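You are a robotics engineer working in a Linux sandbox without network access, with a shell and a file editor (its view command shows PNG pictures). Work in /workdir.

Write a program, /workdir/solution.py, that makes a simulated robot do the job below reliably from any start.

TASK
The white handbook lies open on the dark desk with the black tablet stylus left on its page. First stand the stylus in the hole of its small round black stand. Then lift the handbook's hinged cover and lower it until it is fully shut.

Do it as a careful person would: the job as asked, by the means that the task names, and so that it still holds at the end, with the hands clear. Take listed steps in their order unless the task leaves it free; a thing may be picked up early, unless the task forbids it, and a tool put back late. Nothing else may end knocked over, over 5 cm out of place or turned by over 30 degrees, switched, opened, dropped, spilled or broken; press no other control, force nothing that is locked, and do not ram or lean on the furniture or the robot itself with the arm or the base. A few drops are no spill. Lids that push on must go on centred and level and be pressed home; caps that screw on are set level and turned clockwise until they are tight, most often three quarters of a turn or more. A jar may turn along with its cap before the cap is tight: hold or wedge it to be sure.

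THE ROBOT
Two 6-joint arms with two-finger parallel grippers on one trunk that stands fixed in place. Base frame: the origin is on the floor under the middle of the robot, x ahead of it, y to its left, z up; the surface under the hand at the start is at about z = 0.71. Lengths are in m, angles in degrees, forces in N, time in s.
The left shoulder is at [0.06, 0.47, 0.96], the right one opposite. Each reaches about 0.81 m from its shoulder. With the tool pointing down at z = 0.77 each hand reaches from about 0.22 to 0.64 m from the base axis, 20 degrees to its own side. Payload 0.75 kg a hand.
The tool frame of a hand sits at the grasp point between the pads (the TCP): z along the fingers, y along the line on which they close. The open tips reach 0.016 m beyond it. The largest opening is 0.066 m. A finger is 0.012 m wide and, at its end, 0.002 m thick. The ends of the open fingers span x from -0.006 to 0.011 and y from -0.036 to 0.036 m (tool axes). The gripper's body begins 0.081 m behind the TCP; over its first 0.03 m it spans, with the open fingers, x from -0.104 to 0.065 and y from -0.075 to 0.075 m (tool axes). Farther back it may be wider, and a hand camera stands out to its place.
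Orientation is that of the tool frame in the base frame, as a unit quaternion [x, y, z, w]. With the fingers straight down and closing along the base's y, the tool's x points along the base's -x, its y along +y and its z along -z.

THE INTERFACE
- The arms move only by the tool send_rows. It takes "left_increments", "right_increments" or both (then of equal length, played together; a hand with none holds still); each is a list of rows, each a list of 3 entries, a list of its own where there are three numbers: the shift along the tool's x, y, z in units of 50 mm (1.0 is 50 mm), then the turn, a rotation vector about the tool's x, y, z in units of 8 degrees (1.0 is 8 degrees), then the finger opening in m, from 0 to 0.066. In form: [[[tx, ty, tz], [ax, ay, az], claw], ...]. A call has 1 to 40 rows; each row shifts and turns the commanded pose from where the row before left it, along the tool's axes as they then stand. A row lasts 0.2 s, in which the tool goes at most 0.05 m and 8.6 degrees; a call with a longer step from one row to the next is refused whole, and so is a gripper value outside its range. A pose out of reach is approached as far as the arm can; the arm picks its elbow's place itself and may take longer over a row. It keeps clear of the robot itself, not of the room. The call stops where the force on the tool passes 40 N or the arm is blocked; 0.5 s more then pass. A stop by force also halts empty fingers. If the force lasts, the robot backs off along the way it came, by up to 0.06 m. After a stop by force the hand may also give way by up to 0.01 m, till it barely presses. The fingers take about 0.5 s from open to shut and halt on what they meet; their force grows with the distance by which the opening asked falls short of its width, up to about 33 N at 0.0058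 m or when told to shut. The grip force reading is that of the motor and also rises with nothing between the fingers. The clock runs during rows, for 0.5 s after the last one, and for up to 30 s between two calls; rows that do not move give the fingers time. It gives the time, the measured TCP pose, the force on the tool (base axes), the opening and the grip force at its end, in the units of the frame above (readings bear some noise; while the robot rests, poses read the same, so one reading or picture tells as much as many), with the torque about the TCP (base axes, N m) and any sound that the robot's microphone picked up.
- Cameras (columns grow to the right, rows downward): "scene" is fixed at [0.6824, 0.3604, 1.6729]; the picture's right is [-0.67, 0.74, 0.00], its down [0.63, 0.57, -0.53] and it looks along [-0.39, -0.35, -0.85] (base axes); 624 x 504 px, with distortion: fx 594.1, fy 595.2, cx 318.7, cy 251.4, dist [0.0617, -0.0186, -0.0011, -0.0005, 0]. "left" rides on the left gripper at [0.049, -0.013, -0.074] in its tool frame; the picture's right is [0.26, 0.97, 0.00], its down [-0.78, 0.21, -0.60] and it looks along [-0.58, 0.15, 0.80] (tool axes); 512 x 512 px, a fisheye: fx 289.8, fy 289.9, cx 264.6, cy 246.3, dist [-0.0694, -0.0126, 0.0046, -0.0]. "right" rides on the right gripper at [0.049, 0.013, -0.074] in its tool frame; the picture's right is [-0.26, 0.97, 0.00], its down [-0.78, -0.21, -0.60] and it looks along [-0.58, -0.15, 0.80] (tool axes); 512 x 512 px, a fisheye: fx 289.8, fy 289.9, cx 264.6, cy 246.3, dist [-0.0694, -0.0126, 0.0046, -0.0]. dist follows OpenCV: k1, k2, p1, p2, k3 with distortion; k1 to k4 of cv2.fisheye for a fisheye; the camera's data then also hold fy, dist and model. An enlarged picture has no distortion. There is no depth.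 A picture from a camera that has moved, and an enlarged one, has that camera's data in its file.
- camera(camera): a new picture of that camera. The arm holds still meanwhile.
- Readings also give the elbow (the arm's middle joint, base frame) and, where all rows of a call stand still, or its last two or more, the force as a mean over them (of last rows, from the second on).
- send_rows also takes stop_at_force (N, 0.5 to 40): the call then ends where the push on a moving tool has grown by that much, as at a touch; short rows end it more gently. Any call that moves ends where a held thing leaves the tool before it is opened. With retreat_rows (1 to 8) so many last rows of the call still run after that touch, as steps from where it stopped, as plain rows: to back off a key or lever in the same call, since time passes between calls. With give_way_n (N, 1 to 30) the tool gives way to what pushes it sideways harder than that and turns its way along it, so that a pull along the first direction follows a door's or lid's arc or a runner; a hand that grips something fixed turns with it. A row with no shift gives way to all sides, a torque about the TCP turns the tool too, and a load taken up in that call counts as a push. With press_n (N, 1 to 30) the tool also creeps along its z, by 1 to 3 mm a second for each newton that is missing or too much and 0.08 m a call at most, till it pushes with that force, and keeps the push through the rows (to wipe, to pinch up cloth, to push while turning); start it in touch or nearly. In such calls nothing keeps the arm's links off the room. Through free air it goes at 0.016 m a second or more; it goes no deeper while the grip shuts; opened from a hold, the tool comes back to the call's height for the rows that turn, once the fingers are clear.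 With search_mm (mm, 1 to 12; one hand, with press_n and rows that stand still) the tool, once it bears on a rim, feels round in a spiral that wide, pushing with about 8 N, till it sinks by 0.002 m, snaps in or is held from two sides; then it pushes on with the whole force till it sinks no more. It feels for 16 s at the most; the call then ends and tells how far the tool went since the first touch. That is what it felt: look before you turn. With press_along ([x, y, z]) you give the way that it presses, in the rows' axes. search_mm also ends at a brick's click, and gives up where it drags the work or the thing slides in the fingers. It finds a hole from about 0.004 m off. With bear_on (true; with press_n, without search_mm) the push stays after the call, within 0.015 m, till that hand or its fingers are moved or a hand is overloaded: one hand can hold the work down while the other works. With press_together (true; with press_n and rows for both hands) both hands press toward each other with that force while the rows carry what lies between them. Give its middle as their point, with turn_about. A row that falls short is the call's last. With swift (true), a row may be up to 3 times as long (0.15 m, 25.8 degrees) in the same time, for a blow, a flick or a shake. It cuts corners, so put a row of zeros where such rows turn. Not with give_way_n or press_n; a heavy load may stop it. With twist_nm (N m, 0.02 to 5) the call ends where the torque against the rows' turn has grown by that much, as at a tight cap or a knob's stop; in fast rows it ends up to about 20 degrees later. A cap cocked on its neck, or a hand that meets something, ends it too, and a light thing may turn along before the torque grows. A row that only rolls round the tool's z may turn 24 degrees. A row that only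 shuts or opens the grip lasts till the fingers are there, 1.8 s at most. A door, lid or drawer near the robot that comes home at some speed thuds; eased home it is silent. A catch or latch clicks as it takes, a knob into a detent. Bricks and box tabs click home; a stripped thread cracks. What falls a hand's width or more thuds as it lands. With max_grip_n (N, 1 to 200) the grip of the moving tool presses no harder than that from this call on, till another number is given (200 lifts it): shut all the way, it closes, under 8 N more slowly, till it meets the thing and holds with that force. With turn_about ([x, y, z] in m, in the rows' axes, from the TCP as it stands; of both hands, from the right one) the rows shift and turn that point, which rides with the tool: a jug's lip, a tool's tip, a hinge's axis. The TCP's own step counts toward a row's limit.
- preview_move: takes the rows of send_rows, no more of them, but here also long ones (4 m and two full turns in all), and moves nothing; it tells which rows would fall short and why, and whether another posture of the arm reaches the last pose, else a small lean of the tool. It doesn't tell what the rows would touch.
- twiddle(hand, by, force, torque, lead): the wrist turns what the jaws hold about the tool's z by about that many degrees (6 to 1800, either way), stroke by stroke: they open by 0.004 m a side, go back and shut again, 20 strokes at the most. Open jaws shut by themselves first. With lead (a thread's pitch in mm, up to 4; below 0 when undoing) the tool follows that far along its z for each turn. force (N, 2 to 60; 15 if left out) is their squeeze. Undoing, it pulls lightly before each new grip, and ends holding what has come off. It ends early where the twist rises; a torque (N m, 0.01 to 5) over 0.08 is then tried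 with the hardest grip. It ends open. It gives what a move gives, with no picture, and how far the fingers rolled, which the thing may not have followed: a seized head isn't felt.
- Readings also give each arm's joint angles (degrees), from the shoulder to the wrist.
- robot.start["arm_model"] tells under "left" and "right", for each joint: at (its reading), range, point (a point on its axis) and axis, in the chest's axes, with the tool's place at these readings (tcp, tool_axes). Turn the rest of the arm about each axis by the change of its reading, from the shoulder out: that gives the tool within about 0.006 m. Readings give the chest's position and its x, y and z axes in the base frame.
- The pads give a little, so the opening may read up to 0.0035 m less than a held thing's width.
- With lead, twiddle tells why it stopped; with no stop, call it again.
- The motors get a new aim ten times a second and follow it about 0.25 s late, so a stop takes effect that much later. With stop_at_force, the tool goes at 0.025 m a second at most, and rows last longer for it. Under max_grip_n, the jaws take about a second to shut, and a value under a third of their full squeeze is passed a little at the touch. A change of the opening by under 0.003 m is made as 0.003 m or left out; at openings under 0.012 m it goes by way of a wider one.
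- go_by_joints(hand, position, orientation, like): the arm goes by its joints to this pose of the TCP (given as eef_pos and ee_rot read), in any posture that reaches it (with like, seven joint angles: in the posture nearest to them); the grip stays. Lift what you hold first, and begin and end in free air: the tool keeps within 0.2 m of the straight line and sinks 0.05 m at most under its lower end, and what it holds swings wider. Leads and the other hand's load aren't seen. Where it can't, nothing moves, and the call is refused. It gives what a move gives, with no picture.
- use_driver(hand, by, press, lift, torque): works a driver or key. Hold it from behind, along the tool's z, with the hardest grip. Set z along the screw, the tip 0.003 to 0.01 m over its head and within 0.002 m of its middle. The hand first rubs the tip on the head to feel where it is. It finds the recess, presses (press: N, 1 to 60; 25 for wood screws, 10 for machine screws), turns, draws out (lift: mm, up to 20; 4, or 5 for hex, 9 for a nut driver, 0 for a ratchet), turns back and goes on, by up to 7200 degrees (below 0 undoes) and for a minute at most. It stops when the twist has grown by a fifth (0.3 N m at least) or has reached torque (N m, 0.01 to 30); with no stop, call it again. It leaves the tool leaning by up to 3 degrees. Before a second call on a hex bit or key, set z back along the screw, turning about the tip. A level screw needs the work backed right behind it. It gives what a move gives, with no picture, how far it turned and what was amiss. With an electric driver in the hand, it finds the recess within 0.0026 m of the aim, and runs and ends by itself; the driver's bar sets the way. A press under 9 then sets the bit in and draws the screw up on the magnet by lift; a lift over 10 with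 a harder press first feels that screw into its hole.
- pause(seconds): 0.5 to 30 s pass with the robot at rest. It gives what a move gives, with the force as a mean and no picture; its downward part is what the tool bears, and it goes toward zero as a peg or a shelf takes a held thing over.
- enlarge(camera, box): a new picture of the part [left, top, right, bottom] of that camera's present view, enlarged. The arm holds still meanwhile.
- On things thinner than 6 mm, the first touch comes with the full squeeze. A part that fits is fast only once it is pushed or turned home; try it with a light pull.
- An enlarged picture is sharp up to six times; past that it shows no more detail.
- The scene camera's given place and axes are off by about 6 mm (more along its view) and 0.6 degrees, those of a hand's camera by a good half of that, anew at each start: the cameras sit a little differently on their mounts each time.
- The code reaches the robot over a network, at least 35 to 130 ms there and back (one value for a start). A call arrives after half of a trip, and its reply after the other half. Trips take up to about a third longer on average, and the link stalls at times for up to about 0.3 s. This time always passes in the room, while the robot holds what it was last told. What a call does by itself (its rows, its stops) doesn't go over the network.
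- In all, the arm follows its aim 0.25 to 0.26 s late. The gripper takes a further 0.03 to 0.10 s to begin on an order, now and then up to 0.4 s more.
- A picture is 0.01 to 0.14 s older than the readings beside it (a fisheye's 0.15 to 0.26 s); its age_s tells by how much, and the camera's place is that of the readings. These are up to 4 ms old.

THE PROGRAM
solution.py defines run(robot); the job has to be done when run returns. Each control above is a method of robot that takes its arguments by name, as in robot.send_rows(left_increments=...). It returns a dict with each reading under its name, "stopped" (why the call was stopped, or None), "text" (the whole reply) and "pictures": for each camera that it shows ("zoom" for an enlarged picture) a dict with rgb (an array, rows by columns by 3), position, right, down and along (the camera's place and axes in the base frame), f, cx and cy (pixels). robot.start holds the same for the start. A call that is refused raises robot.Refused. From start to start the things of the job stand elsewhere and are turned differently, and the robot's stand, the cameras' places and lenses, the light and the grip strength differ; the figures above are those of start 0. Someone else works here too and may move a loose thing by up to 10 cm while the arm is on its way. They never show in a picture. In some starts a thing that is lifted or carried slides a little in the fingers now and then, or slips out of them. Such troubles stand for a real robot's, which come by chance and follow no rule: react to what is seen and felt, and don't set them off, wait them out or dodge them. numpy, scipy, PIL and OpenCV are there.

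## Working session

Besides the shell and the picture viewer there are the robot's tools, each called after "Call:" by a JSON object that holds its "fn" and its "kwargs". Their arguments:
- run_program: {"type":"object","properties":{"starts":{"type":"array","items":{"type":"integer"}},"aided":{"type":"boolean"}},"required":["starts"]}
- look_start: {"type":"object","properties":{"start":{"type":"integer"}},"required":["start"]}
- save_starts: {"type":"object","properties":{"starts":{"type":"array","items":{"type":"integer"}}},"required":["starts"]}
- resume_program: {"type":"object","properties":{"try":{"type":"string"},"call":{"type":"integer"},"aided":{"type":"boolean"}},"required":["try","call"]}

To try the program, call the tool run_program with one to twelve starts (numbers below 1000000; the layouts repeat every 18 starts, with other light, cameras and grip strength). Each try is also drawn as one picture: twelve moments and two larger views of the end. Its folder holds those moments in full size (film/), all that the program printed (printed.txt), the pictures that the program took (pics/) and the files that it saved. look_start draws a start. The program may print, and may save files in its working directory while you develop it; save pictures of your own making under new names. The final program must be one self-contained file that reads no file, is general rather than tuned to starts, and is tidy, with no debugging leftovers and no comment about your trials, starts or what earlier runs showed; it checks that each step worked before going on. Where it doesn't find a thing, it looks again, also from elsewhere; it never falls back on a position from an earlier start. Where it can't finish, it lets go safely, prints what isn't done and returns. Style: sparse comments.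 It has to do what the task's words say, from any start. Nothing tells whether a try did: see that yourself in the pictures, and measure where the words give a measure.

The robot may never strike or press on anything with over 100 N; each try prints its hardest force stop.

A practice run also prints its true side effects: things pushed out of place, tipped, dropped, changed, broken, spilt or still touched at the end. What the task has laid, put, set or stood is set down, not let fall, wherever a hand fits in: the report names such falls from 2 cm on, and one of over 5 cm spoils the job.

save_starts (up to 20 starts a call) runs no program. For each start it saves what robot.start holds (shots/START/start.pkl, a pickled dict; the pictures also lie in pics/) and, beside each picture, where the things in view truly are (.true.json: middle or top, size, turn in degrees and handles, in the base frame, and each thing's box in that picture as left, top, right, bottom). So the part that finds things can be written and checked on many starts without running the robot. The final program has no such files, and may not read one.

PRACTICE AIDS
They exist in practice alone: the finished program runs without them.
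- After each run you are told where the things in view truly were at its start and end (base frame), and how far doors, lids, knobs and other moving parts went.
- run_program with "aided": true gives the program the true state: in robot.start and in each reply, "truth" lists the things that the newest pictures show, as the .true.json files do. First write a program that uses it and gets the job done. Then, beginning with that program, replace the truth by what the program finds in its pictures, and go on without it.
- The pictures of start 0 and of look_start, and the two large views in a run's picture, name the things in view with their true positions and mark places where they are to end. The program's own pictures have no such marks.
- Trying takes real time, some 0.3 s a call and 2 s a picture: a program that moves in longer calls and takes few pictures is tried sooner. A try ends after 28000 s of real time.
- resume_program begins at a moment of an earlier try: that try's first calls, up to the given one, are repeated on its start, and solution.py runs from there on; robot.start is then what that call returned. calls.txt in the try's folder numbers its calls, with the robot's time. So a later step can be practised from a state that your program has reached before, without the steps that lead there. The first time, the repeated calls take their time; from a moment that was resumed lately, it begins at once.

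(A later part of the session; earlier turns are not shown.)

View /workdir/dev/m.png

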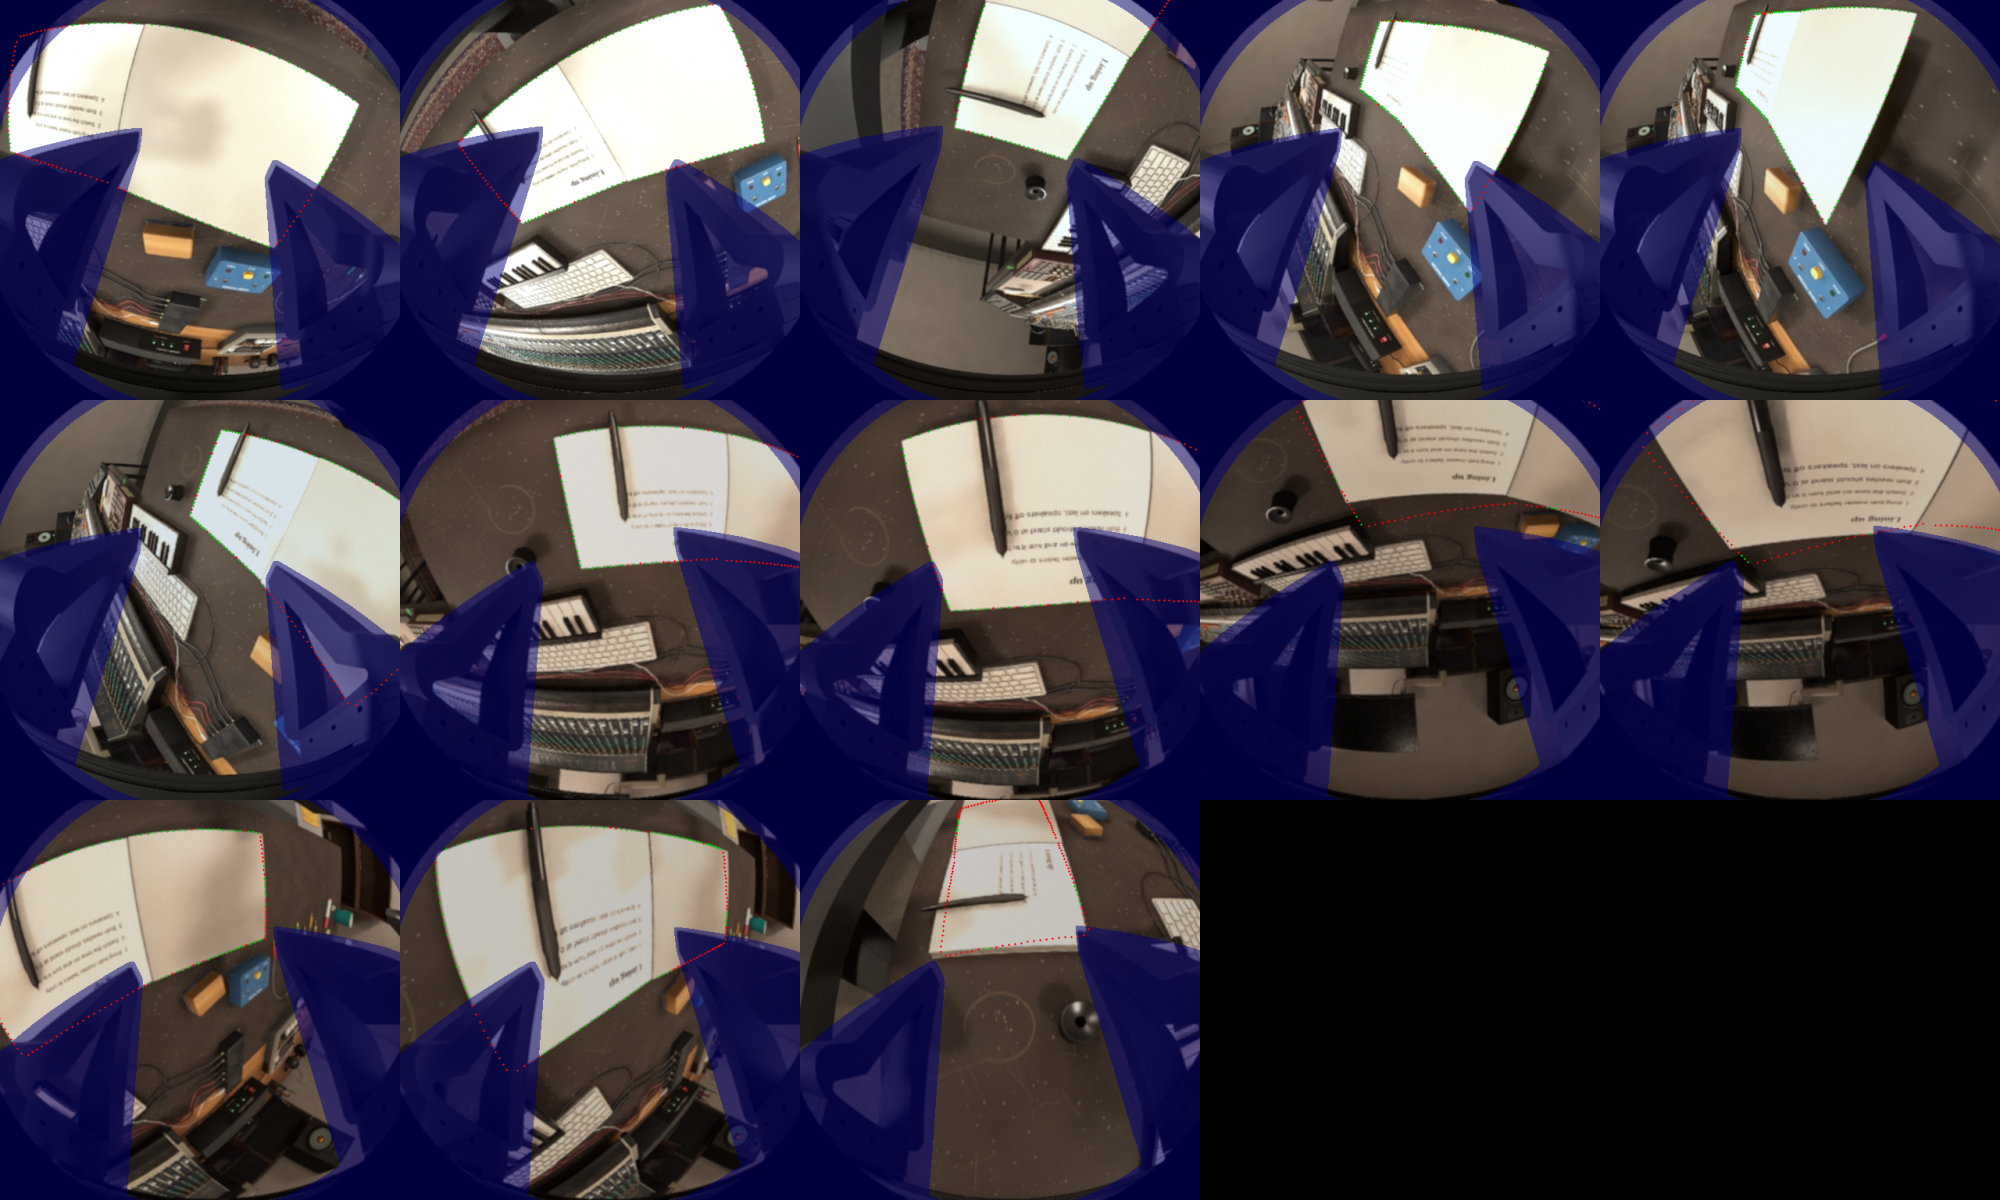

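```bash
cd /workdir; ls; ls dev runs; cat dev/core.py; cat dev/kin.py
```

```text
dev
pics
runs
shots
solution.py
start0
dev:
cam.py
core.py
e1.py
e2.py
e3.py
e4.py
e5.py
kin.py
lib0.py
list.py
m.png
m2.png
m_left_0.png
m_left_1.png
m_left_2.png
m_right_0.png
m_right_1.png
m_right_2.png
m_scene_0.png
m_scene_1.png
m_scene_2.png
mont.py
t1.py
t2.py
t3.py
t4.py
t5.py
t6.py
t7.py
t8.py

runs:
002_start3
003_start2
004_start2
005_start2
006_start12
007_start0
007_start12
007_start5
import copy
import itertools

import cv2
import numpy as np
from scipy.spatial.transform import Rotation

X, Y, Z = np.eye(3)
DOWN = np.diag([-1.0, 1.0, -1.0])

DESK = 0.71
PAGE = DESK + 0.0135
BOOK_HALF = 0.1
BOOK_LENGTH = 0.22
COVER_OPEN = 170.0
OPEN = 0.066


def unit(v):
    return v / (np.linalg.norm(v, axis=-1, keepdims=True) + 1e-12)


def rot(axis, degrees):
    return cv2.Rodrigues(np.radians(degrees) * np.asarray(axis, float))[0]


def spin(vector):
    return cv2.Rodrigues(np.asarray(vector, float))[0]


def grid(*axes):
    return np.array(list(itertools.product(*axes)), float)


def steps(limit, step):
    return np.arange(-limit, limit + step / 2, step)


class View:
    """A picture with its camera model; hidden pixels read as NaN."""

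    def __init__(self, picture):
        self.gray = cv2.GaussianBlur(picture["rgb"].astype(np.float32).mean(2), (0, 0), 0.8)
        self.p = np.array(picture["position"], float)
        axes = np.array([picture["right"], picture["down"], picture["along"]], float)
        self.R = Rotation.from_matrix(axes.T).as_matrix()
        self.f = np.array([picture["f"], picture.get("fy", picture["f"])])
        self.c = np.array([picture["cx"], picture["cy"]])
        self.fisheye = picture.get("model") == "fisheye"
        self.k = np.array(picture.get("dist", np.zeros(5)), float)

    def moved(self, x):
        view = copy.copy(self)
        view.p, view.R = self.p + x[:3], spin(x[3:]) @ self.R
        return view

    def project(self, points):
        q, k = (points - self.p) @ self.R, self.k
        if self.fisheye:
            r = np.hypot(q[..., 0], q[..., 1]) + 1e-12
            t = np.minimum(np.arctan2(r, q[..., 2]), 1.6)
            m = q[..., :2] * (t * np.polyval([k[3], k[2], k[1], k[0], 1], t * t) / r)[..., None]
        else:
            m = q[..., :2] / np.maximum(q[..., 2:], 1e-3)
            r2 = np.minimum((m * m).sum(-1, keepdims=True), 2.0)
            m = m * (np.polyval([k[4], k[1], k[0], 1], r2) + 2 * m @ k[[3, 2], None]) + r2 * k[[3, 2]]
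        return m * self.f + self.c

    def sample(self, uv):
        h, w = self.gray.shape
        u, v = uv[..., 0], uv[..., 1]
        inside = (u >= 0) & (v >= 0) & (u < w - 1) & (v < h - 1)
        u, v = np.where(inside, u, 0), np.where(inside, v, 0)
        i, j = v.astype(int), u.astype(int)
        a, b, g = v - i, u - j, self.gray
        value = (1 - a) * ((1 - b) * g[i, j] + b * g[i, j + 1]) + a * ((1 - b) * g[i + 1, j] + b * g[i + 1, j + 1])
        return np.where(inside, value, np.nan)

    def trace(self, outline):
        """Pixels of an outline and their normals toward the bright side."""
        point = outline[..., 0, :]
        uv = self.project(point)
        along = self.project(point + 1e-4 * outline[..., 1, :]) - uv
        bright = self.project(point + 1e-4 * outline[..., 2, :]) - uv
        normal = unit(along[..., ::-1] * [1, -1])
        return uv, normal * np.sign((normal * bright).sum(-1, keepdims=True))

    def contrast(self, uv, normal, gap):
        return np.log((self.sample(uv + gap * normal) + 10) / (self.sample(uv - gap * normal) + 10))

    def edges(self, outline, reach, least):
        """The strongest dark-to-bright step within reach pixels of each outline point."""
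        uv, normal = self.trace(outline)
        offsets = steps(reach + 1.5, 0.5)
        profile = self.sample(uv[:, None] + offsets[:, None] * normal[:, None])
        rise = np.nan_to_num(profile[:, 4:] - profile[:, :-4])
        best = 1 + (rise * np.exp(-0.3 * (offsets[2:-2] / reach) ** 2))[:, 1:-1].argmax(1)
        a, b, c = (rise[np.arange(len(uv)), best + i] for i in (-1, 0, 1))
        shift = offsets[2 + best] + 0.25 * np.clip((c - a) / np.maximum(2 * b - a - c, 1e-6), -1, 1)
        found = uv + shift[:, None] * normal
        return found, normal, (b >= a) & (b >= c) & (self.contrast(found, normal, 2.0) > least)


def edge(a, b, bright, n):
    """An outline: rows of point, direction along the edge and direction toward its bright side."""
    a, b = np.asarray(a, float), np.asarray(b, float)
    points = a + ((np.arange(n) + 1) / (n + 1))[:, None] * (b - a)
    return np.stack([points, np.tile(b - a, (n, 1)), np.tile(bright, (n, 1))], 1)


def placed(outline, p, R):
    outline = outline @ R.T
    outline[:, 0] += p
    return outline


def fit(model, x, sigma, reaches, least):
    """Fits model(x) -> [(view, outline)] to the pictures' edges under a prior of zero mean."""
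    x, sigma = np.array(x, float), np.array(sigma, float)
    for reach in reaches:
        hits = [view.edges(outline, reach, least) for view, outline in model(x)]
        usable = np.concatenate([hit[2] for hit in hits])

        def misses(x):
            return np.concatenate([((view.project(outline[:, 0]) - found) * normal).sum(1)
                                   for (view, outline), (found, normal, _) in zip(model(x), hits)])

        miss = misses(x)
        slopes = np.stack([(misses(x + 0.01 * d) - miss) / 0.01 for d in np.diag(sigma)], 1)
        step, scale = np.zeros(len(x)), max(reach / 4, 0.6)
        for _ in range(6):
            weight = usable / (1 + ((miss + slopes @ step) / scale) ** 2) ** 2 / (2 * scale) ** 2
            normal = slopes.T @ (slopes * weight[:, None]) + np.eye(len(x))
            step = -np.linalg.solve(normal, slopes.T @ (weight * miss) + x / sigma)
        x = x + step * sigma
    return x, usable & (np.abs(misses(x)) < 1.2), np.linalg.inv(normal) * np.outer(sigma, sigma)


def score(view, outline, gap, cap):
    return np.nan_to_num(np.clip(view.contrast(*view.trace(outline), gap), -cap, cap)).mean(-1) / cap


def book_outline(angle, n=24):
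    w, h = BOOK_HALF, BOOK_LENGTH / 2
    hinge = np.array([0, h, PAGE + 0.0025])
    out = rot(X, -angle) @ -Y
    tip = hinge + BOOK_LENGTH * out
    w2 = w - 0.0005
    return np.concatenate([
        edge([-w2, -h, PAGE], [w2, -h, PAGE], Y, n),
        edge([-w2, -h, PAGE], [-w2, h, PAGE], X, n),
        edge([w2, -h, PAGE], [w2, h, PAGE], -X, n),
        edge(hinge - w * X, tip - w * X, X, n),
        edge(hinge + w * X, tip + w * X, -X, n),
        edge(tip - w * X, tip + w * X, -out, n)])


def finger_outline(opening):
    corners = np.array([[0.0157, 0.0128, -0.014], [0.0093, 0.0001, 0.016],
                        [-0.0003, -0.0002, 0.016], [-0.0108, 0.0025, -0.014]]) + opening / 2 * Y
    one = np.concatenate([edge(corners[0], corners[1], X + Z, 14), edge(corners[1], corners[2], -Y, 4),
                          edge(corners[2], corners[3], -Y, 14)])
    return np.concatenate([one, one * [1, -1, 1]])


def hide_gripper(view, opening):
    """Blanks the fingers and the lens's rim; the view is in the tool frame."""
    finger = np.array([[0.0095, 0, 0.016], [-0.001, 0, 0.016], [0.026, 0.024, -0.05], [0.026, 0.005, -0.05],
                       [-0.027, 0.005, -0.058], [-0.027, 0.025, -0.058], [0.028, 0.026, -0.075], [0.028, 0.005, -0.075],
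                       [-0.027, 0.005, -0.08], [-0.027, 0.025, -0.08]]) + opening / 2 * Y
    mask = np.zeros(view.gray.shape, np.uint8)
    t = np.linspace(0, 1, 9)[:, None, None, None]
    for side in (1, -1):
        points = (t * finger + (1 - t) * finger[:, None]).reshape(-1, 3) * [1, side, 1]
        if not view.fisheye:
            points = points[(points - view.p) @ view.R[:, 2] > 0.01]
        cv2.fillConvexPoly(mask, cv2.convexHull(view.project(points).astype(np.int32)), 1)
    mask = cv2.dilate(mask, np.ones((7, 7), np.uint8)) > 0
    if view.fisheye:
        v, u = np.indices(mask.shape)
        mask |= np.hypot(u - view.c[0], v - view.c[1]) > 0.96 * view.f[0]
    view.gray = np.where(mask, np.nan, view.gray)
import numpy as np
from scipy.spatial.transform import Rotation as Rot
X,Y,Z=np.eye(3)
DOWN = np.array([[-1.,0,0],[0,1,0],[0,0,-1]])
def rot(axis, deg):
    a = np.asarray(axis, float)
    return Rot.from_rotvec(a/np.linalg.norm(a)*np.radians(deg)).as_matrix()
def ik(side,p,R):
    S=np.array([0.06,0.47 if side=='left' else -0.47,0.96]); L1,L2,L3=0.3059,0.3,0.2
    W=p-L3*R[:,2]; d=W-S; D=np.linalg.norm(d)
    if D>L1+L2: return None
    h=np.array([d[0],d[1],0]); r=np.linalg.norm(h); h/=r; n=np.cross(Z,h)
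    a=np.arctan2(r,d[2])-np.arccos((L1**2+D**2-L2**2)/(2*L1*D))
    E=S+L1*(np.sin(a)*h+np.cos(a)*Z); f=(W-E)/L2
    b=np.arctan2(f@h,f@Z)
    m=np.cross(f,R[:,2]); pitch=np.arctan2(np.linalg.norm(m),f@R[:,2]); m/=np.linalg.norm(m)+1e-12
    r1=np.arctan2(np.cross(n,m)@f,n@m); r2=np.arctan2(np.cross(m,R[:,1])@R[:,2],m@R[:,1])
    q=np.degrees([np.arctan2(h[1],h[0]),a,b-a,r1,pitch,r2])+[0,-11.2,11.2,0,0,0]
    if side=='left': q*=[-1,1,1,-1,1,-1]
    return q,E,W,D
if __name__=='__main__':
    np.set_printoptions(suppress=True,linewidth=200,precision=1)
    print(ik('right',np.array([0.2834,-0.037,0.7884]),rot(Y,-30)@DOWN)[0],[74.2, 36.9, 0.0, 95.8, -42.1, 46.2, 104.2])
    print(ik('left',np.array([0.393,0.304,0.763]),rot(X,-50)@DOWN)[0],[1.9, 35.7, 0.0, 123.2, 76.0, 53.1, -64.1])
    for st in [(0.491,-0.262),(0.241,-0.258),(0.243,-0.171),(0.489,-0.175),(0.416,-0.138),(0.458,-0.342),(0.371,-0.263)]:
        print(st)
        for hd in range(-180,180,30):
            R=rot(Z,hd+180)@rot(Y,90-33)@DOWN
            p=np.array([*st,0.83]); k=ik('right',p,R)
            if k is None: continue
            q=k[0]; ok=q[1]<70 and q[2]<175 and abs(q[3])<170 and q[4]<122 and abs(q[5])<170
            if ok: print('   ',hd,q,k[2].round(2)*100,round(k[3],2))
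```

```bash
cd /workdir; cat dev/lib0.py; cat dev/t8.py; cat dev/mont.py; cat dev/cam.py; cat solution.py | tail -80
```

```text
import numpy as np, cv2, pickle
from scipy.spatial.transform import Rotation as Rot

DOWN = np.array([[-1.,0,0],[0,1,0],[0,0,-1]])
def rot(axis, deg):
    a = np.asarray(axis, float)
    return Rot.from_rotvec(a/np.linalg.norm(a)*np.radians(deg)).as_matrix()
X,Y,Z = np.eye(3)
def ang(Ra,Rb): return np.degrees(Rot.from_matrix(Ra.T@Rb).magnitude())

class Hand:
    def __init__(s, robot, side):
        s.robot, s.side = robot, side
        s.read(robot.start)
        s.cp, s.cR = s.p.copy(), s.R.copy()
        s.grip = 0.066
    def read(s, r):
        s.r = r
        s.p = np.array(r[s.side+'_eef_pos'], float)
        s.R = Rot.from_quat(r[s.side+'_ee_rot']).as_matrix()
        s.w = r[s.side+'_grip_width']; s.F = np.array(r[s.side+'_wrist_force'])
    def rows(s, path, step=0.03, turn=6., grip=None):
        rows=[]; p,R=s.cp,s.cR
        g = s.grip if grip is None else grip
        for q,Q in path:
            rv = Rot.from_matrix(R.T@Q).as_rotvec()
            n = max(1,int(np.ceil(max(np.linalg.norm(q-p)/step, np.degrees(np.linalg.norm(rv))/turn))))
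            d = (q-p)/n; dR = Rot.from_rotvec(rv/n).as_matrix()
            for i in range(n):
                rows.append([(R.T@d/0.05).tolist(), (np.degrees(rv/n)/8).tolist(), g]); R=R@dR
            p,R=q,Q
        return rows
    def go(s, p, R=None, grip=None, step=0.03, turn=6., rest=1, **kw):
        return s.path([(np.asarray(p,float), s.cR if R is None else R)], grip, step, turn, rest, **kw)
    def path(s, path, grip=None, step=0.03, turn=6., rest=1, **kw):
        if grip is not None: s.grip=grip
        rows = s.rows(path, step, turn)+[[[0,0,0],[0,0,0],s.grip]]*rest
        for i in range(0,len(rows),40):
            r = s.robot.send_rows(**{s.side+'_increments': rows[i:i+40]}, **kw)
            s.read(r)
            if r['stopped']: print('STOP', r['stopped']); break
        s.cp,s.cR = path[-1]
        return r
    def say(s, tag=''):
        print(tag, s.side, 't',s.r['time'],'cmd',s.cp.round(4),'err mm',((s.p-s.cp)*1e3).round(1),'rot',np.degrees(Rot.from_matrix(s.R@s.cR.T).as_rotvec()).round(1),'F',s.F,'w',s.w, 'q',s.r[s.side+'_joint angles'])
def truth(r):
    return {t['name']:t for t in r.get('truth',[])}
from core import *
import pickle,sys,time
np.set_printoptions(suppress=True,linewidth=200,formatter={'float':lambda x:f'{x:5.1f}'})
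def draw(v,rgb,o,ok=None):
    im=rgb[...,::-1].copy(); im[np.isnan(v.gray)]//=2; im[np.isnan(v.gray),0]+=60
    uv=v.project(o[:,0])
    for i,u in enumerate(uv):
        if np.abs(u).max()<2000: cv2.circle(im,tuple(np.round(u).astype(int)),1,(0,200,0) if ok is None or ok[i] else (0,0,255),-1)
    return im
ims=[]
for s in (0,5,12):
    log=pickle.load(open(f'../runs/007_start{s}/log.pkl','rb')); mount={}
    b=np.array([0.39,0,0]); O=placed(book_outline(170),b,np.eye(3))
    for tag,side,pic,p,R,w,cp,cR,T in log:
        v=View(pic); t=copy.copy(v); t.p=R.T@(v.p-p); t.R=R.T@v.R
        F=finger_outline(w)
        c=grid(steps(0.008,0.002),steps(0.008,0.002),steps(0.012,0.004))
        sc=score(t,F[None]-c[:,None,None]*np.array([1,0,0])[:,None],4,0.5); x0=np.r_[c[sc.argmax()],0,0,0]
        xm,ok,_=fit(lambda x:[(t.moved(x),F)],x0,[0.004]*3+[0.002]*3,(6,4,2,2),0.1)
        if side not in mount or tag=='low': mount[side]=xm
        t=t.moved(mount[side]); hide_gripper(t,w); v.gray=t.gray; v.p=p+R@t.p; v.R=R@t.R
        c=np.radians(grid(*[steps(8,2)]*3))
        sc=[score(v.moved(np.r_[0,0,0,r]),O,7,0.7) for r in c]
        x,okb,C=fit(lambda x:[(v.moved(x),O)],np.r_[0,0,0,c[np.argmax(sc)]],[0.006]*3+[0.05]*3,(14,8,5,3,2),0.2)
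        u=v.moved(x); Rt=u.R@t.R.T; pt=u.p-Rt@t.p
        print(s,side[0],f'{tag:8s}','mount',xm[:3]*1e3,ok.sum(),'| cam',x[:3]*1e3,'tcp',(pt-p)*1e3,'rot',np.degrees(x[3:]),'| tool',R.T@(pt-p)*1e3,np.degrees(R.T@x[3:]),okb.sum(),'sd',np.sqrt(np.diag(C))*[1e3,1e3,1e3,57,57,57])
        if s==5: ims.append(cv2.resize(draw(u,pic['rgb'],O,okb),(400,400),interpolation=cv2.INTER_AREA))
while len(ims)%5: ims.append(ims[0]*0)
cv2.imwrite('m.png',np.vstack([np.hstack(ims[i:i+5]) for i in range(0,len(ims),5)]))
import sys,cv2,numpy as np,os
out=sys.argv[1]; cols=int(sys.argv[2]); H=int(sys.argv[3]); fs=sys.argv[4:]
ims=[]
for f in fs:
    im=cv2.imread(f); s=H/max(im.shape[:2]); im=cv2.resize(im,None,fx=s,fy=s,interpolation=cv2.INTER_AREA if s<1 else cv2.INTER_CUBIC)
    g=float(os.environ.get('G',1))
    if g!=1: im=(255*(im/255.)**g).astype(np.uint8)
    c=np.zeros((H,H,3),np.uint8); c[:im.shape[0],:im.shape[1]]=im[:H,:H]
    p=f.split('/'); cv2.putText(c,(p[-3] if len(p)>2 else '')+' '+p[-1][:-4],(3,12),0,0.4,(0,255,0),1); ims.append(c)
while len(ims)%cols: ims.append(np.zeros((H,H,3),np.uint8))
cv2.imwrite(out,np.vstack([np.hstack(ims[i:i+cols]) for i in range(0,len(ims),cols)]))
import numpy as np, cv2, json, pickle, glob
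from scipy.spatial.transform import Rotation as Rot
from scipy.ndimage import map_coordinates, gaussian_filter
from scipy.optimize import least_squares
X,Y,Z=np.eye(3)
def unit(v): return v/np.linalg.norm(v,axis=-1,keepdims=True)
def load(path):
    d=json.load(open(path+'.json')); d['rgb']=cv2.imread(path+'.png')[...,::-1].copy(); return d
class View:
    def __init__(s,pic):
        s.rgb=pic['rgb']; s.gray=s.rgb.astype(np.float32).mean(2)
        s.p=np.array(pic['position'],float)
        s.R=Rot.from_matrix(np.array([pic['right'],pic['down'],pic['along']],float).T).as_matrix()
        s.f=np.array([pic['f'],pic.get('fy',pic['f'])]); s.c=np.array([pic['cx'],pic['cy']])
        s.model=pic.get('model'); s.k=np.array(pic.get('dist',[0]*5),float)
    def project(s,P):
        q=(np.asarray(P,float)-s.p)@s.R
        if s.model=='fisheye':
            r=np.hypot(q[...,0],q[...,1])+1e-12; t=np.arctan2(r,q[...,2]); t2=t*t; k=s.k
            m=q[...,:2]*(t*(1+t2*(k[0]+t2*(k[1]+t2*(k[2]+t2*k[3]))))/r)[...,None]
        else:
            m=q[...,:2]/np.maximum(q[...,2:],1e-6); k=s.k
            x,y=m[...,0],m[...,1]; r2=np.minimum(x*x+y*y,2); g=1+r2*(k[0]+r2*(k[1]+r2*k[4]))
            m=np.stack([x*g+2*k[2]*x*y+k[3]*(r2+2*x*x),y*g+k[2]*(r2+2*y*y)+2*k[3]*x*y],-1)
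        return m*s.f+s.c
    def rays(s,uv):
        m=((np.asarray(uv,float)-s.c)/s.f); sh=m.shape[:-1]; m=m.reshape(-1,1,2)
        if s.model=='fisheye':
            m=m[:,0]; rd=np.linalg.norm(m,axis=1)+1e-12; t=rd.copy(); k=s.k
            for _ in range(12): t2=t*t; t=rd/(1+t2*(k[0]+t2*(k[1]+t2*(k[2]+t2*k[3]))))
            q=np.c_[m*(np.sin(t)/rd)[:,None],np.cos(t)]
        else:
            m=cv2.undistortPoints(m,np.eye(3),s.k)[:,0]; q=unit(np.c_[m,np.ones(len(m))])
        return (q@s.R.T).reshape(sh+(3,))
    def on_plane(s,uv,z):
        d=s.rays(uv); return s.p+d*((z-s.p[2])/d[...,2])[...,None]
    def sample(s,uv,img=None):
        return map_coordinates(s.gray if img is None else img,[uv[...,1],uv[...,0]],order=1,cval=np.nan)
def book_edges(c,yaw=0,phi=170,W=0.2,L=0.22,LC=0.22,top=0.724,hz=0.725):
    # returns list of (a,b,outward)
    R=Rot.from_euler('z',yaw,degrees=True).as_matrix(); o=np.array([c[0],c[1],0])
    u=np.array([0,-np.cos(np.radians(phi)),np.sin(np.radians(phi))]); h=np.array([0,L/2,hz])
    w=W/2
    E=[([-w,-L/2,top],[w,-L/2,top],-Y),([-w,-L/2,top],[-w,L/2,top],-X),([w,-L/2,top],[w,L/2,top],X),
       (h-w*X,h-w*X+LC*u,-X),(h+w*X,h+w*X+LC*u,X),(h-w*X+LC*u,h+w*X+LC*u,u)]
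    return [(o+R@np.array(a),o+R@np.array(b),R@n) for a,b,n in E]
def edge_points(v,E,reach,n=30):
    out=[]
    for i,(a,b,nn) in enumerate(E):
        P=a+np.linspace(0.04,0.96,n)[:,None]*(b-a)
        uv=v.project(P); t=unit(v.project(P+1e-4*(b-a))-uv); N=np.c_[t[:,1],-t[:,0]]
        N*=np.sign(((v.project(P+1e-4*nn)-uv)*N).sum(1))[:,None]
        s=np.arange(-reach-4,reach+4.01,0.25)
        g=v.sample(uv[:,None]+s[None,:,None]*N[:,None])
        for j in range(n):
            d=g[j,:-24]-g[j,24:]
            if np.isnan(d).all(): continue
            k=np.nanargmax(d)
            if d[k]<60 or g[j,k]<140: continue
            seg=g[j,k:k+25]
            if np.isnan(seg).any(): continue
            pos=s[k]+0.25*np.sum((seg[:-1]+seg[1:])/2-seg[-1])/(seg[0]-seg[-1])
            out.append((i,P[j],uv[j]+pos*N[j],N[j],seg[-1]))
    return out
def fit_cam(v,E,sp=0.01,sr=4,use=None,start=30):
    p0,R0=v.p.copy(),v.R.copy(); x=np.zeros(6)
    def put(x): v.p=p0+x[:3]; v.R=Rot.from_rotvec(x[3:]).as_matrix()@R0
    for reach in (start,20,10,5,3,3):
        M=[m for m in edge_points(v,E,reach) if use is None or m[0] in use]
        if len(M)<10: break
        P=np.array([m[1] for m in M]);U=np.array([m[2] for m in M]);N=np.array([m[3] for m in M])
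        def res(x):
            put(x); e=((v.project(P)-U)*N).sum(1); c=reach/5
            return np.r_[np.sign(e)*c*np.sqrt(np.log1p((e/c)**2))/0.7,x[:3]/sp,np.degrees(x[3:])/sr]
        x=least_squares(res,x,x_scale=0.01).x; put(x)
    e=((v.project(P)-U)*N).sum(1)
    return x,M,e
def true_of(s):
    T={}
    for c in ['scene','left','right']:
        for t in json.load(open(f'/workdir/shots/{s}/pics/000_{c}.true.json'))['things']: T[t['name']]=t
    return T
import numpy as np, cv2, pickle
from scipy.spatial.transform import Rotation as Rot

DOWN = np.array([[-1.,0,0],[0,1,0],[0,0,-1]])
def rot(axis, deg):
    a = np.asarray(axis, float)
    return Rot.from_rotvec(a/np.linalg.norm(a)*np.radians(deg)).as_matrix()
X,Y,Z = np.eye(3)
def ang(Ra,Rb): return np.degrees(Rot.from_matrix(Ra.T@Rb).magnitude())

class Hand:
    def __init__(s, robot, side):
        s.robot, s.side = robot, side
        s.read(robot.start)
        s.cp, s.cR = s.p.copy(), s.R.copy()
        s.grip = 0.066
    def read(s, r):
        s.r = r
        s.p = np.array(r[s.side+'_eef_pos'], float)
        s.R = Rot.from_quat(r[s.side+'_ee_rot']).as_matrix()
        s.w = r[s.side+'_grip_width']; s.F = np.array(r[s.side+'_wrist_force'])
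    def rows(s, path, step=0.03, turn=6., grip=None):
        rows=[]; p,R=s.cp,s.cR
        g = s.grip if grip is None else grip
        for q,Q in path:
            rv = Rot.from_matrix(R.T@Q).as_rotvec()
            n = max(1,int(np.ceil(max(np.linalg.norm(q-p)/step, np.degrees(np.linalg.norm(rv))/turn))))
            d = (q-p)/n; dR = Rot.from_rotvec(rv/n).as_matrix()
            for i in range(n):
                rows.append([(R.T@d/0.05).tolist(), (np.degrees(rv/n)/8).tolist(), g]); R=R@dR
            p,R=q,Q
        return rows
    def go(s, p, R=None, grip=None, step=0.03, turn=6., rest=1, **kw):
        return s.path([(np.asarray(p,float), s.cR if R is None else R)], grip, step, turn, rest, **kw)
    def path(s, path, grip=None, step=0.03, turn=6., rest=1, **kw):
        if grip is not None: s.grip=grip
        rows = s.rows(path, step, turn)+[[[0,0,0],[0,0,0],s.grip]]*rest
        for i in range(0,len(rows),40):
            r = s.robot.send_rows(**{s.side+'_increments': rows[i:i+40]}, **kw)
            s.read(r)
            if r['stopped']: print('STOP', r['stopped']); break
        s.cp,s.cR = path[-1]
        return r
    def say(s, tag=''):
        print(tag, s.side, 't',s.r['time'],'cmd',s.cp.round(4),'err mm',((s.p-s.cp)*1e3).round(1),'rot',np.degrees(Rot.from_matrix(s.R@s.cR.T).as_rotvec()).round(1),'F',s.F,'w',s.w, 'q',s.r[s.side+'_joint angles'])
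def truth(r):
    return {t['name']:t for t in r.get('truth',[])}
def run(robot):
    T=truth(robot.start); b=np.array(T['handbook']['centre'])*[1,1,0]; log=[]
    h=Hand(robot,'right'); L=Hand(robot,'left')
    def rec(h,tag,zoom=False):
        r=robot.camera(camera=h.side); h.read(r) if h.side+'_eef_pos' in r else None
        log.append((tag,h.side,r['pictures'][h.side],h.p,h.R,h.w,h.cp,h.cR,r.get('truth')))
    L.go(b+[-0.03,0.2,0.86],DOWN); rec(L,'top')
    L.go(b+[-0.03,0.15,0.93],rot(Z,-45)@DOWN); rec(L,'y45')
    L.go(b+[-0.03,0.05,0.95],rot(Z,-90)@rot(Y,-15)@DOWN); rec(L,'obs')
    L.go(b+[-0.03,0.2,0.95],DOWN)
    L.go(b+[0,0.36,0.90],rot(X,-55)@DOWN); rec(L,'pre')
    L.go(b+[0,0.36,0.83],rot(X,-55)@DOWN); rec(L,'pre2')
    L.go(b+[0,0.2,0.93],rot(X,-55)@DOWN); rec(L,'arc')
    L.go(b+[0,0.35,1.0],DOWN)
    h.go(b+[-0.03,-0.05,0.93],DOWN); rec(h,'top')
    h.go(b+[-0.03,-0.03,0.83],DOWN); rec(h,'low')
    h.go(b+[-0.04,-0.04,0.90],rot(Y,-33)@DOWN); rec(h,'tilt hi')
    h.go(b+[-0.04,-0.04,0.81],rot(Y,-33)@DOWN); rec(h,'tilt')
    h.go(b+[-0.04,-0.04,0.9],DOWN)
    h.go(b+[0,0.03,0.93],rot(X,48)@DOWN); rec(h,'catch')
    h.go(b+[0,-0.08,0.83],rot(X,48)@DOWN); rec(h,'lower')
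    h.go(b+[0,-0.1,0.95],DOWN)
    h.go(b+[0,-0.2,0.95],rot(Z,-90)@DOWN)
    h.go(b+[0.03,-0.22,0.88],rot(Z,270)@rot(Y,57)@DOWN); rec(h,'ins')
    pickle.dump(log,open('log.pkl','wb'))
```

View /workdir/start0/pics/000_scene.png

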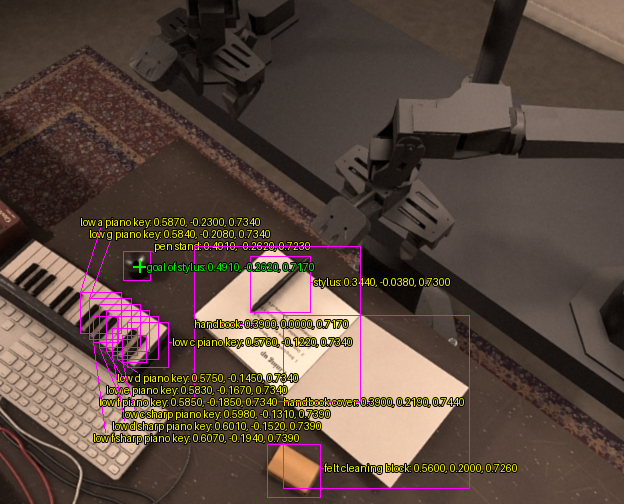

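```bash
cd /workdir; ls runs/00*/pics | head -150; cat shots/0/pics/000_scene.true.json; ls pics
```

```text
runs/002_start3/pics:
000_left.json
000_left.png
000_right.json
000_right.png
000_scene.json
000_scene.png
008_right.json
008_right.png
009_zoom.json
009_zoom.png
010_zoom.json
010_zoom.png
011_zoom.json
011_zoom.png
013_right.json
013_right.png
016_right.json
016_right.png
017_zoom.json
017_zoom.png

runs/003_start2/pics:
000_left.json
000_left.png
000_right.json
000_right.png
000_scene.json
000_scene.png
002_left.json
002_left.png
004_left.json
004_left.png
005_scene.json
005_scene.png
007_left.json
007_left.png
008_scene.json
008_scene.png
010_scene.json
010_scene.png
012_scene.json
012_scene.png
014_scene.json
014_scene.png
016_scene.json
016_scene.png
018_scene.json
018_scene.png
020_scene.json
020_scene.png
022_scene.json
022_scene.png
024_scene.json
024_scene.png
026_scene.json
026_scene.png
027_left.json
027_left.png
029_scene.json
029_scene.png
031_scene.json
031_scene.png

runs/004_start2/pics:
000_left.json
000_left.png
000_right.json
000_right.png
000_scene.json
000_scene.png
003_left.json
003_left.png
006_left.json
006_left.png
007_scene.json
007_scene.png
009_scene.json
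009_scene.png
010_left.json
010_left.png
012_scene.json
012_scene.png
014_scene.json
014_scene.png
016_scene.json
016_scene.png
018_scene.json
018_scene.png
020_scene.json
020_scene.png
022_scene.json
022_scene.png
024_scene.json
024_scene.png
026_scene.json
026_scene.png
027_left.json
027_left.png
029_scene.json
029_scene.png
031_scene.json
031_scene.png

runs/005_start2/pics:
000_left.json
000_left.png
000_right.json
000_right.png
000_scene.json
000_scene.png
004_zoom.json
004_zoom.png
006_zoom.json
006_zoom.png
009_zoom.json
009_zoom.png
011_zoom.json
011_zoom.png
015_right.json
015_right.png
016_zoom.json
016_zoom.png
018_right.json
018_right.png
019_zoom.json
019_zoom.png
022_right.json
022_right.png
023_zoom.json
023_zoom.png
025_right.json
025_right.png
026_zoom.json
026_zoom.png

runs/006_start12/pics:
000_left.json
000_left.png
000_right.json
000_right.png
000_scene.json
000_scene.png

runs/007_start0/pics:
000_left.json
000_left.png
000_right.json
000_right.png
000_scene.json
{"time_s": 0.0, "things": [{"name": "stylus", "centre": [0.344, -0.038, 0.73], "size": [0.012, 0.011, 0.153], "yaw": -90.0, "tilt": 91, "foot_top_z": [0.723, 0.736], "box": [250, 256, 310, 312]}, {"name": "pen stand", "centre": [0.491, -0.262, 0.723], "size": [0.042, 0.042, 0.027], "yaw": -70.0, "tilt": 0, "foot_top_z": [0.71, 0.737], "box": [123, 251, 150, 280]}, {"name": "handbook cover", "centre": [0.39, 0.219, 0.744], "handles": [[0.39, 0.322, 0.763]], "moves": "turns", "axis": [-1.0, 0.0, 0.0], "pivot": [0.39, 0.11, 0.725], "now": 170.0, "shut_open": [0.0, 170.0], "box": [283, 315, 469, 488]}, {"name": "handbook", "centre": [0.39, 0.0, 0.717], "size": [0.22, 0.2, 0.014], "yaw": -90.0, "tilt": 0, "foot_top_z": [0.71, 0.724], "box": [194, 246, 360, 401]}, {"name": "felt cleaning block",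 "centre": [0.56, 0.2, 0.726], "size": [0.07, 0.045, 0.032], "yaw": -78.0, "tilt": 0, "foot_top_z": [0.71, 0.742], "box": [267, 444, 320, 497]}, {"name": "low d piano key", "centre": [0.575, -0.145, 0.734], "handles": [[0.556, -0.148, 0.738]], "moves": "turns", "axis": [0.14, -0.99, 0.0], "pivot": [0.631, -0.137, 0.734], "now": -0.0, "shut_open": [0.0, 4.0], "box": [117, 316, 158, 359]}, {"name": "low c piano key", "centre": [0.576, -0.122, 0.734], "handles": [[0.553, -0.126, 0.738]], "moves": "turns", "axis": [0.14, -0.99, 0.0], "pivot": [0.627, -0.116, 0.734], "now": -0.0, "shut_open": [0.0, 4.0], "box": [127, 322, 168, 367]}, {"name": "low e piano key", "centre": [0.583, -0.167, 0.734], "handles": [[0.559, -0.169, 0.738]], "moves": "turns", "axis": [0.14, -0.99, 0.0], "pivot": [0.634, -0.158, 0.734], "now": -0.0, "shut_open": [0.0, 4.0], "box": [106, 310, 149, 351]}, {"name": "low f piano key", "centre": [0.585, -0.185, 0.734], "handles": [[0.562, -0.19, 0.738]], "moves": "turns", "axis": [0.14, -0.99, 0.0], "pivot": [0.637, -0.179, 0.734], "now": -0.0, "shut_open": [0.0, 4.0], "box": [99, 304, 140, 347]}, {"name": "low g piano key", "centre": [0.584, -0.208, 0.734], "handles": [[0.566, -0.211, 0.738]], "moves": "turns", "axis": [0.14, -0.99, 0.0], "pivot": [0.64, -0.2, 0.734], "now": -0.0, "shut_open": [0.0, 4.0], "box": [89, 298, 131, 339]}, {"name": "low c sharp piano key", "centre": [0.598, -0.131, 0.739], "handles": [[0.584, -0.133, 0.745]], "moves": "turns", "axis": [0.14, -0.99, 0.0], "pivot": [0.629, -0.126, 0.734], "now": -0.0, "shut_open": [0.0, 4.0], "box": [122, 335, 146, 362]}, {"name": "low a piano key", "centre": [0.587, -0.23, 0.734], "handles": [[0.569, -0.232, 0.738]], "moves": "turns", "axis": [0.14, -0.99, 0.0], "pivot": [0.643, -0.222, 0.734], "now":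 -0.0, "shut_open": [0.0, 4.0], "box": [80, 292, 121, 333]}, {"name": "low d sharp piano key", "centre": [0.601, -0.152, 0.739], "handles": [[0.588, -0.154, 0.745]], "moves": "turns", "axis": [0.14, -0.99, 0.0], "pivot": [0.632, -0.147, 0.734], "now": -0.0, "shut_open": [0.0, 4.0], "box": [112, 328, 137, 355]}, {"name": "test button", "centre": [0.582, 0.335, 0.746], "handles": [[0.582, 0.335, 0.748]], "moves": "slides", "axis": [0.0, 0.0, -1.0], "now": -0.0, "shut_open": [0.0, 0.002]}, {"name": "low f sharp piano key", "centre": [0.607, -0.194, 0.739], "handles": [[0.594, -0.196, 0.745]], "moves": "turns", "axis": [0.14, -0.99, 0.0], "pivot": [0.638, -0.19, 0.734], "now": -0.0, "shut_open": [0.0, 4.0], "box": [93, 316, 118, 342]}]}
```

```bash
cd /workdir; G=0.7 python3 dev/mont.py dev/m.png 4 480 runs/002_start3/pics/*zoom.png runs/005_start2/pics/*zoom.png; cat dev/e1.py; cat dev/e4.py
```

```text
def run(robot):
    st=robot.start
    print(type(st.get('truth')), str(st.get('truth'))[:300])
    h=Hand(robot,'right')
    r=h.go(h.cp); h.say('zero'); print(r['text']); print(r.keys(), r['pictures'].keys())
    r=h.go(h.cp); h.say('zero')
    r=h.go(h.cp); h.say('zero')
    r=h.go([0.38,-0.25,0.80],DOWN); h.say('a')
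    r=h.go(h.cp); h.say('zero')
    r=h.go(h.cp); h.say('zero')
    r=robot.camera(camera='right'); print(r['text'][:600])
    r=robot.enlarge(camera='right',box=[180,80,340,240]); print(r['text'][:600], {k:(v if k!='rgb' else v.shape) for k,v in r['pictures']['zoom'].items()})
    r=robot.enlarge(camera='scene',box=[160,385,250,465])
    r=robot.enlarge(camera='scene',box=[260,290,360,380])
    r=h.go([0.28,-0.04,0.83],DOWN); h.say('b')
    r=robot.camera(camera='right')
    r=h.go([0.28,-0.04,0.78],rot(Y,-30)@DOWN); h.say('c')
    r=robot.camera(camera='right')
    r=robot.enlarge(camera='right',box=[130,50,390,310])
    for a in (30,35,40,45):
      for x in (0.28,0.26):
        r=robot.preview_move(right_increments=h.rows([(np.array([x,-0.04,0.735]),rot(Y,-a)@DOWN)])); print(a,x,r['text'][:500])
    r=h.go([0.3,-0.15,0.95],DOWN); h.say('d')
def run(robot):
    h=Hand(robot,'right'); log=[]
    def rec(tag): log.append((tag,h.r['time'],h.cp.copy(),h.cR.copy(),h.p.copy(),h.R.copy(),h.r['right_joint angles'],h.F))
    R=rot(Z,90+180)@rot(Y,57)@DOWN; p=np.array([0.42,-0.24,0.95])
    h.go([0.4,-0.2,1.0],rot(Z,-90)@DOWN); h.go(p,R); rec('a')
    p=p-[0,0,0.05]; h.go(p,R); rec('down')
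    for ax in (X,Y,Z):
        for sg,n in ((1,5),(-1,8),(1,3)):
            for i in range(n):
                h.go(h.cp+sg*0.003*ax,rest=0); rec(str(sg*ax))
    for i in range(4):
        h.read(robot.pause(seconds=3)); rec('pause')
    pickle.dump(log,open('log.pkl','wb'))
```

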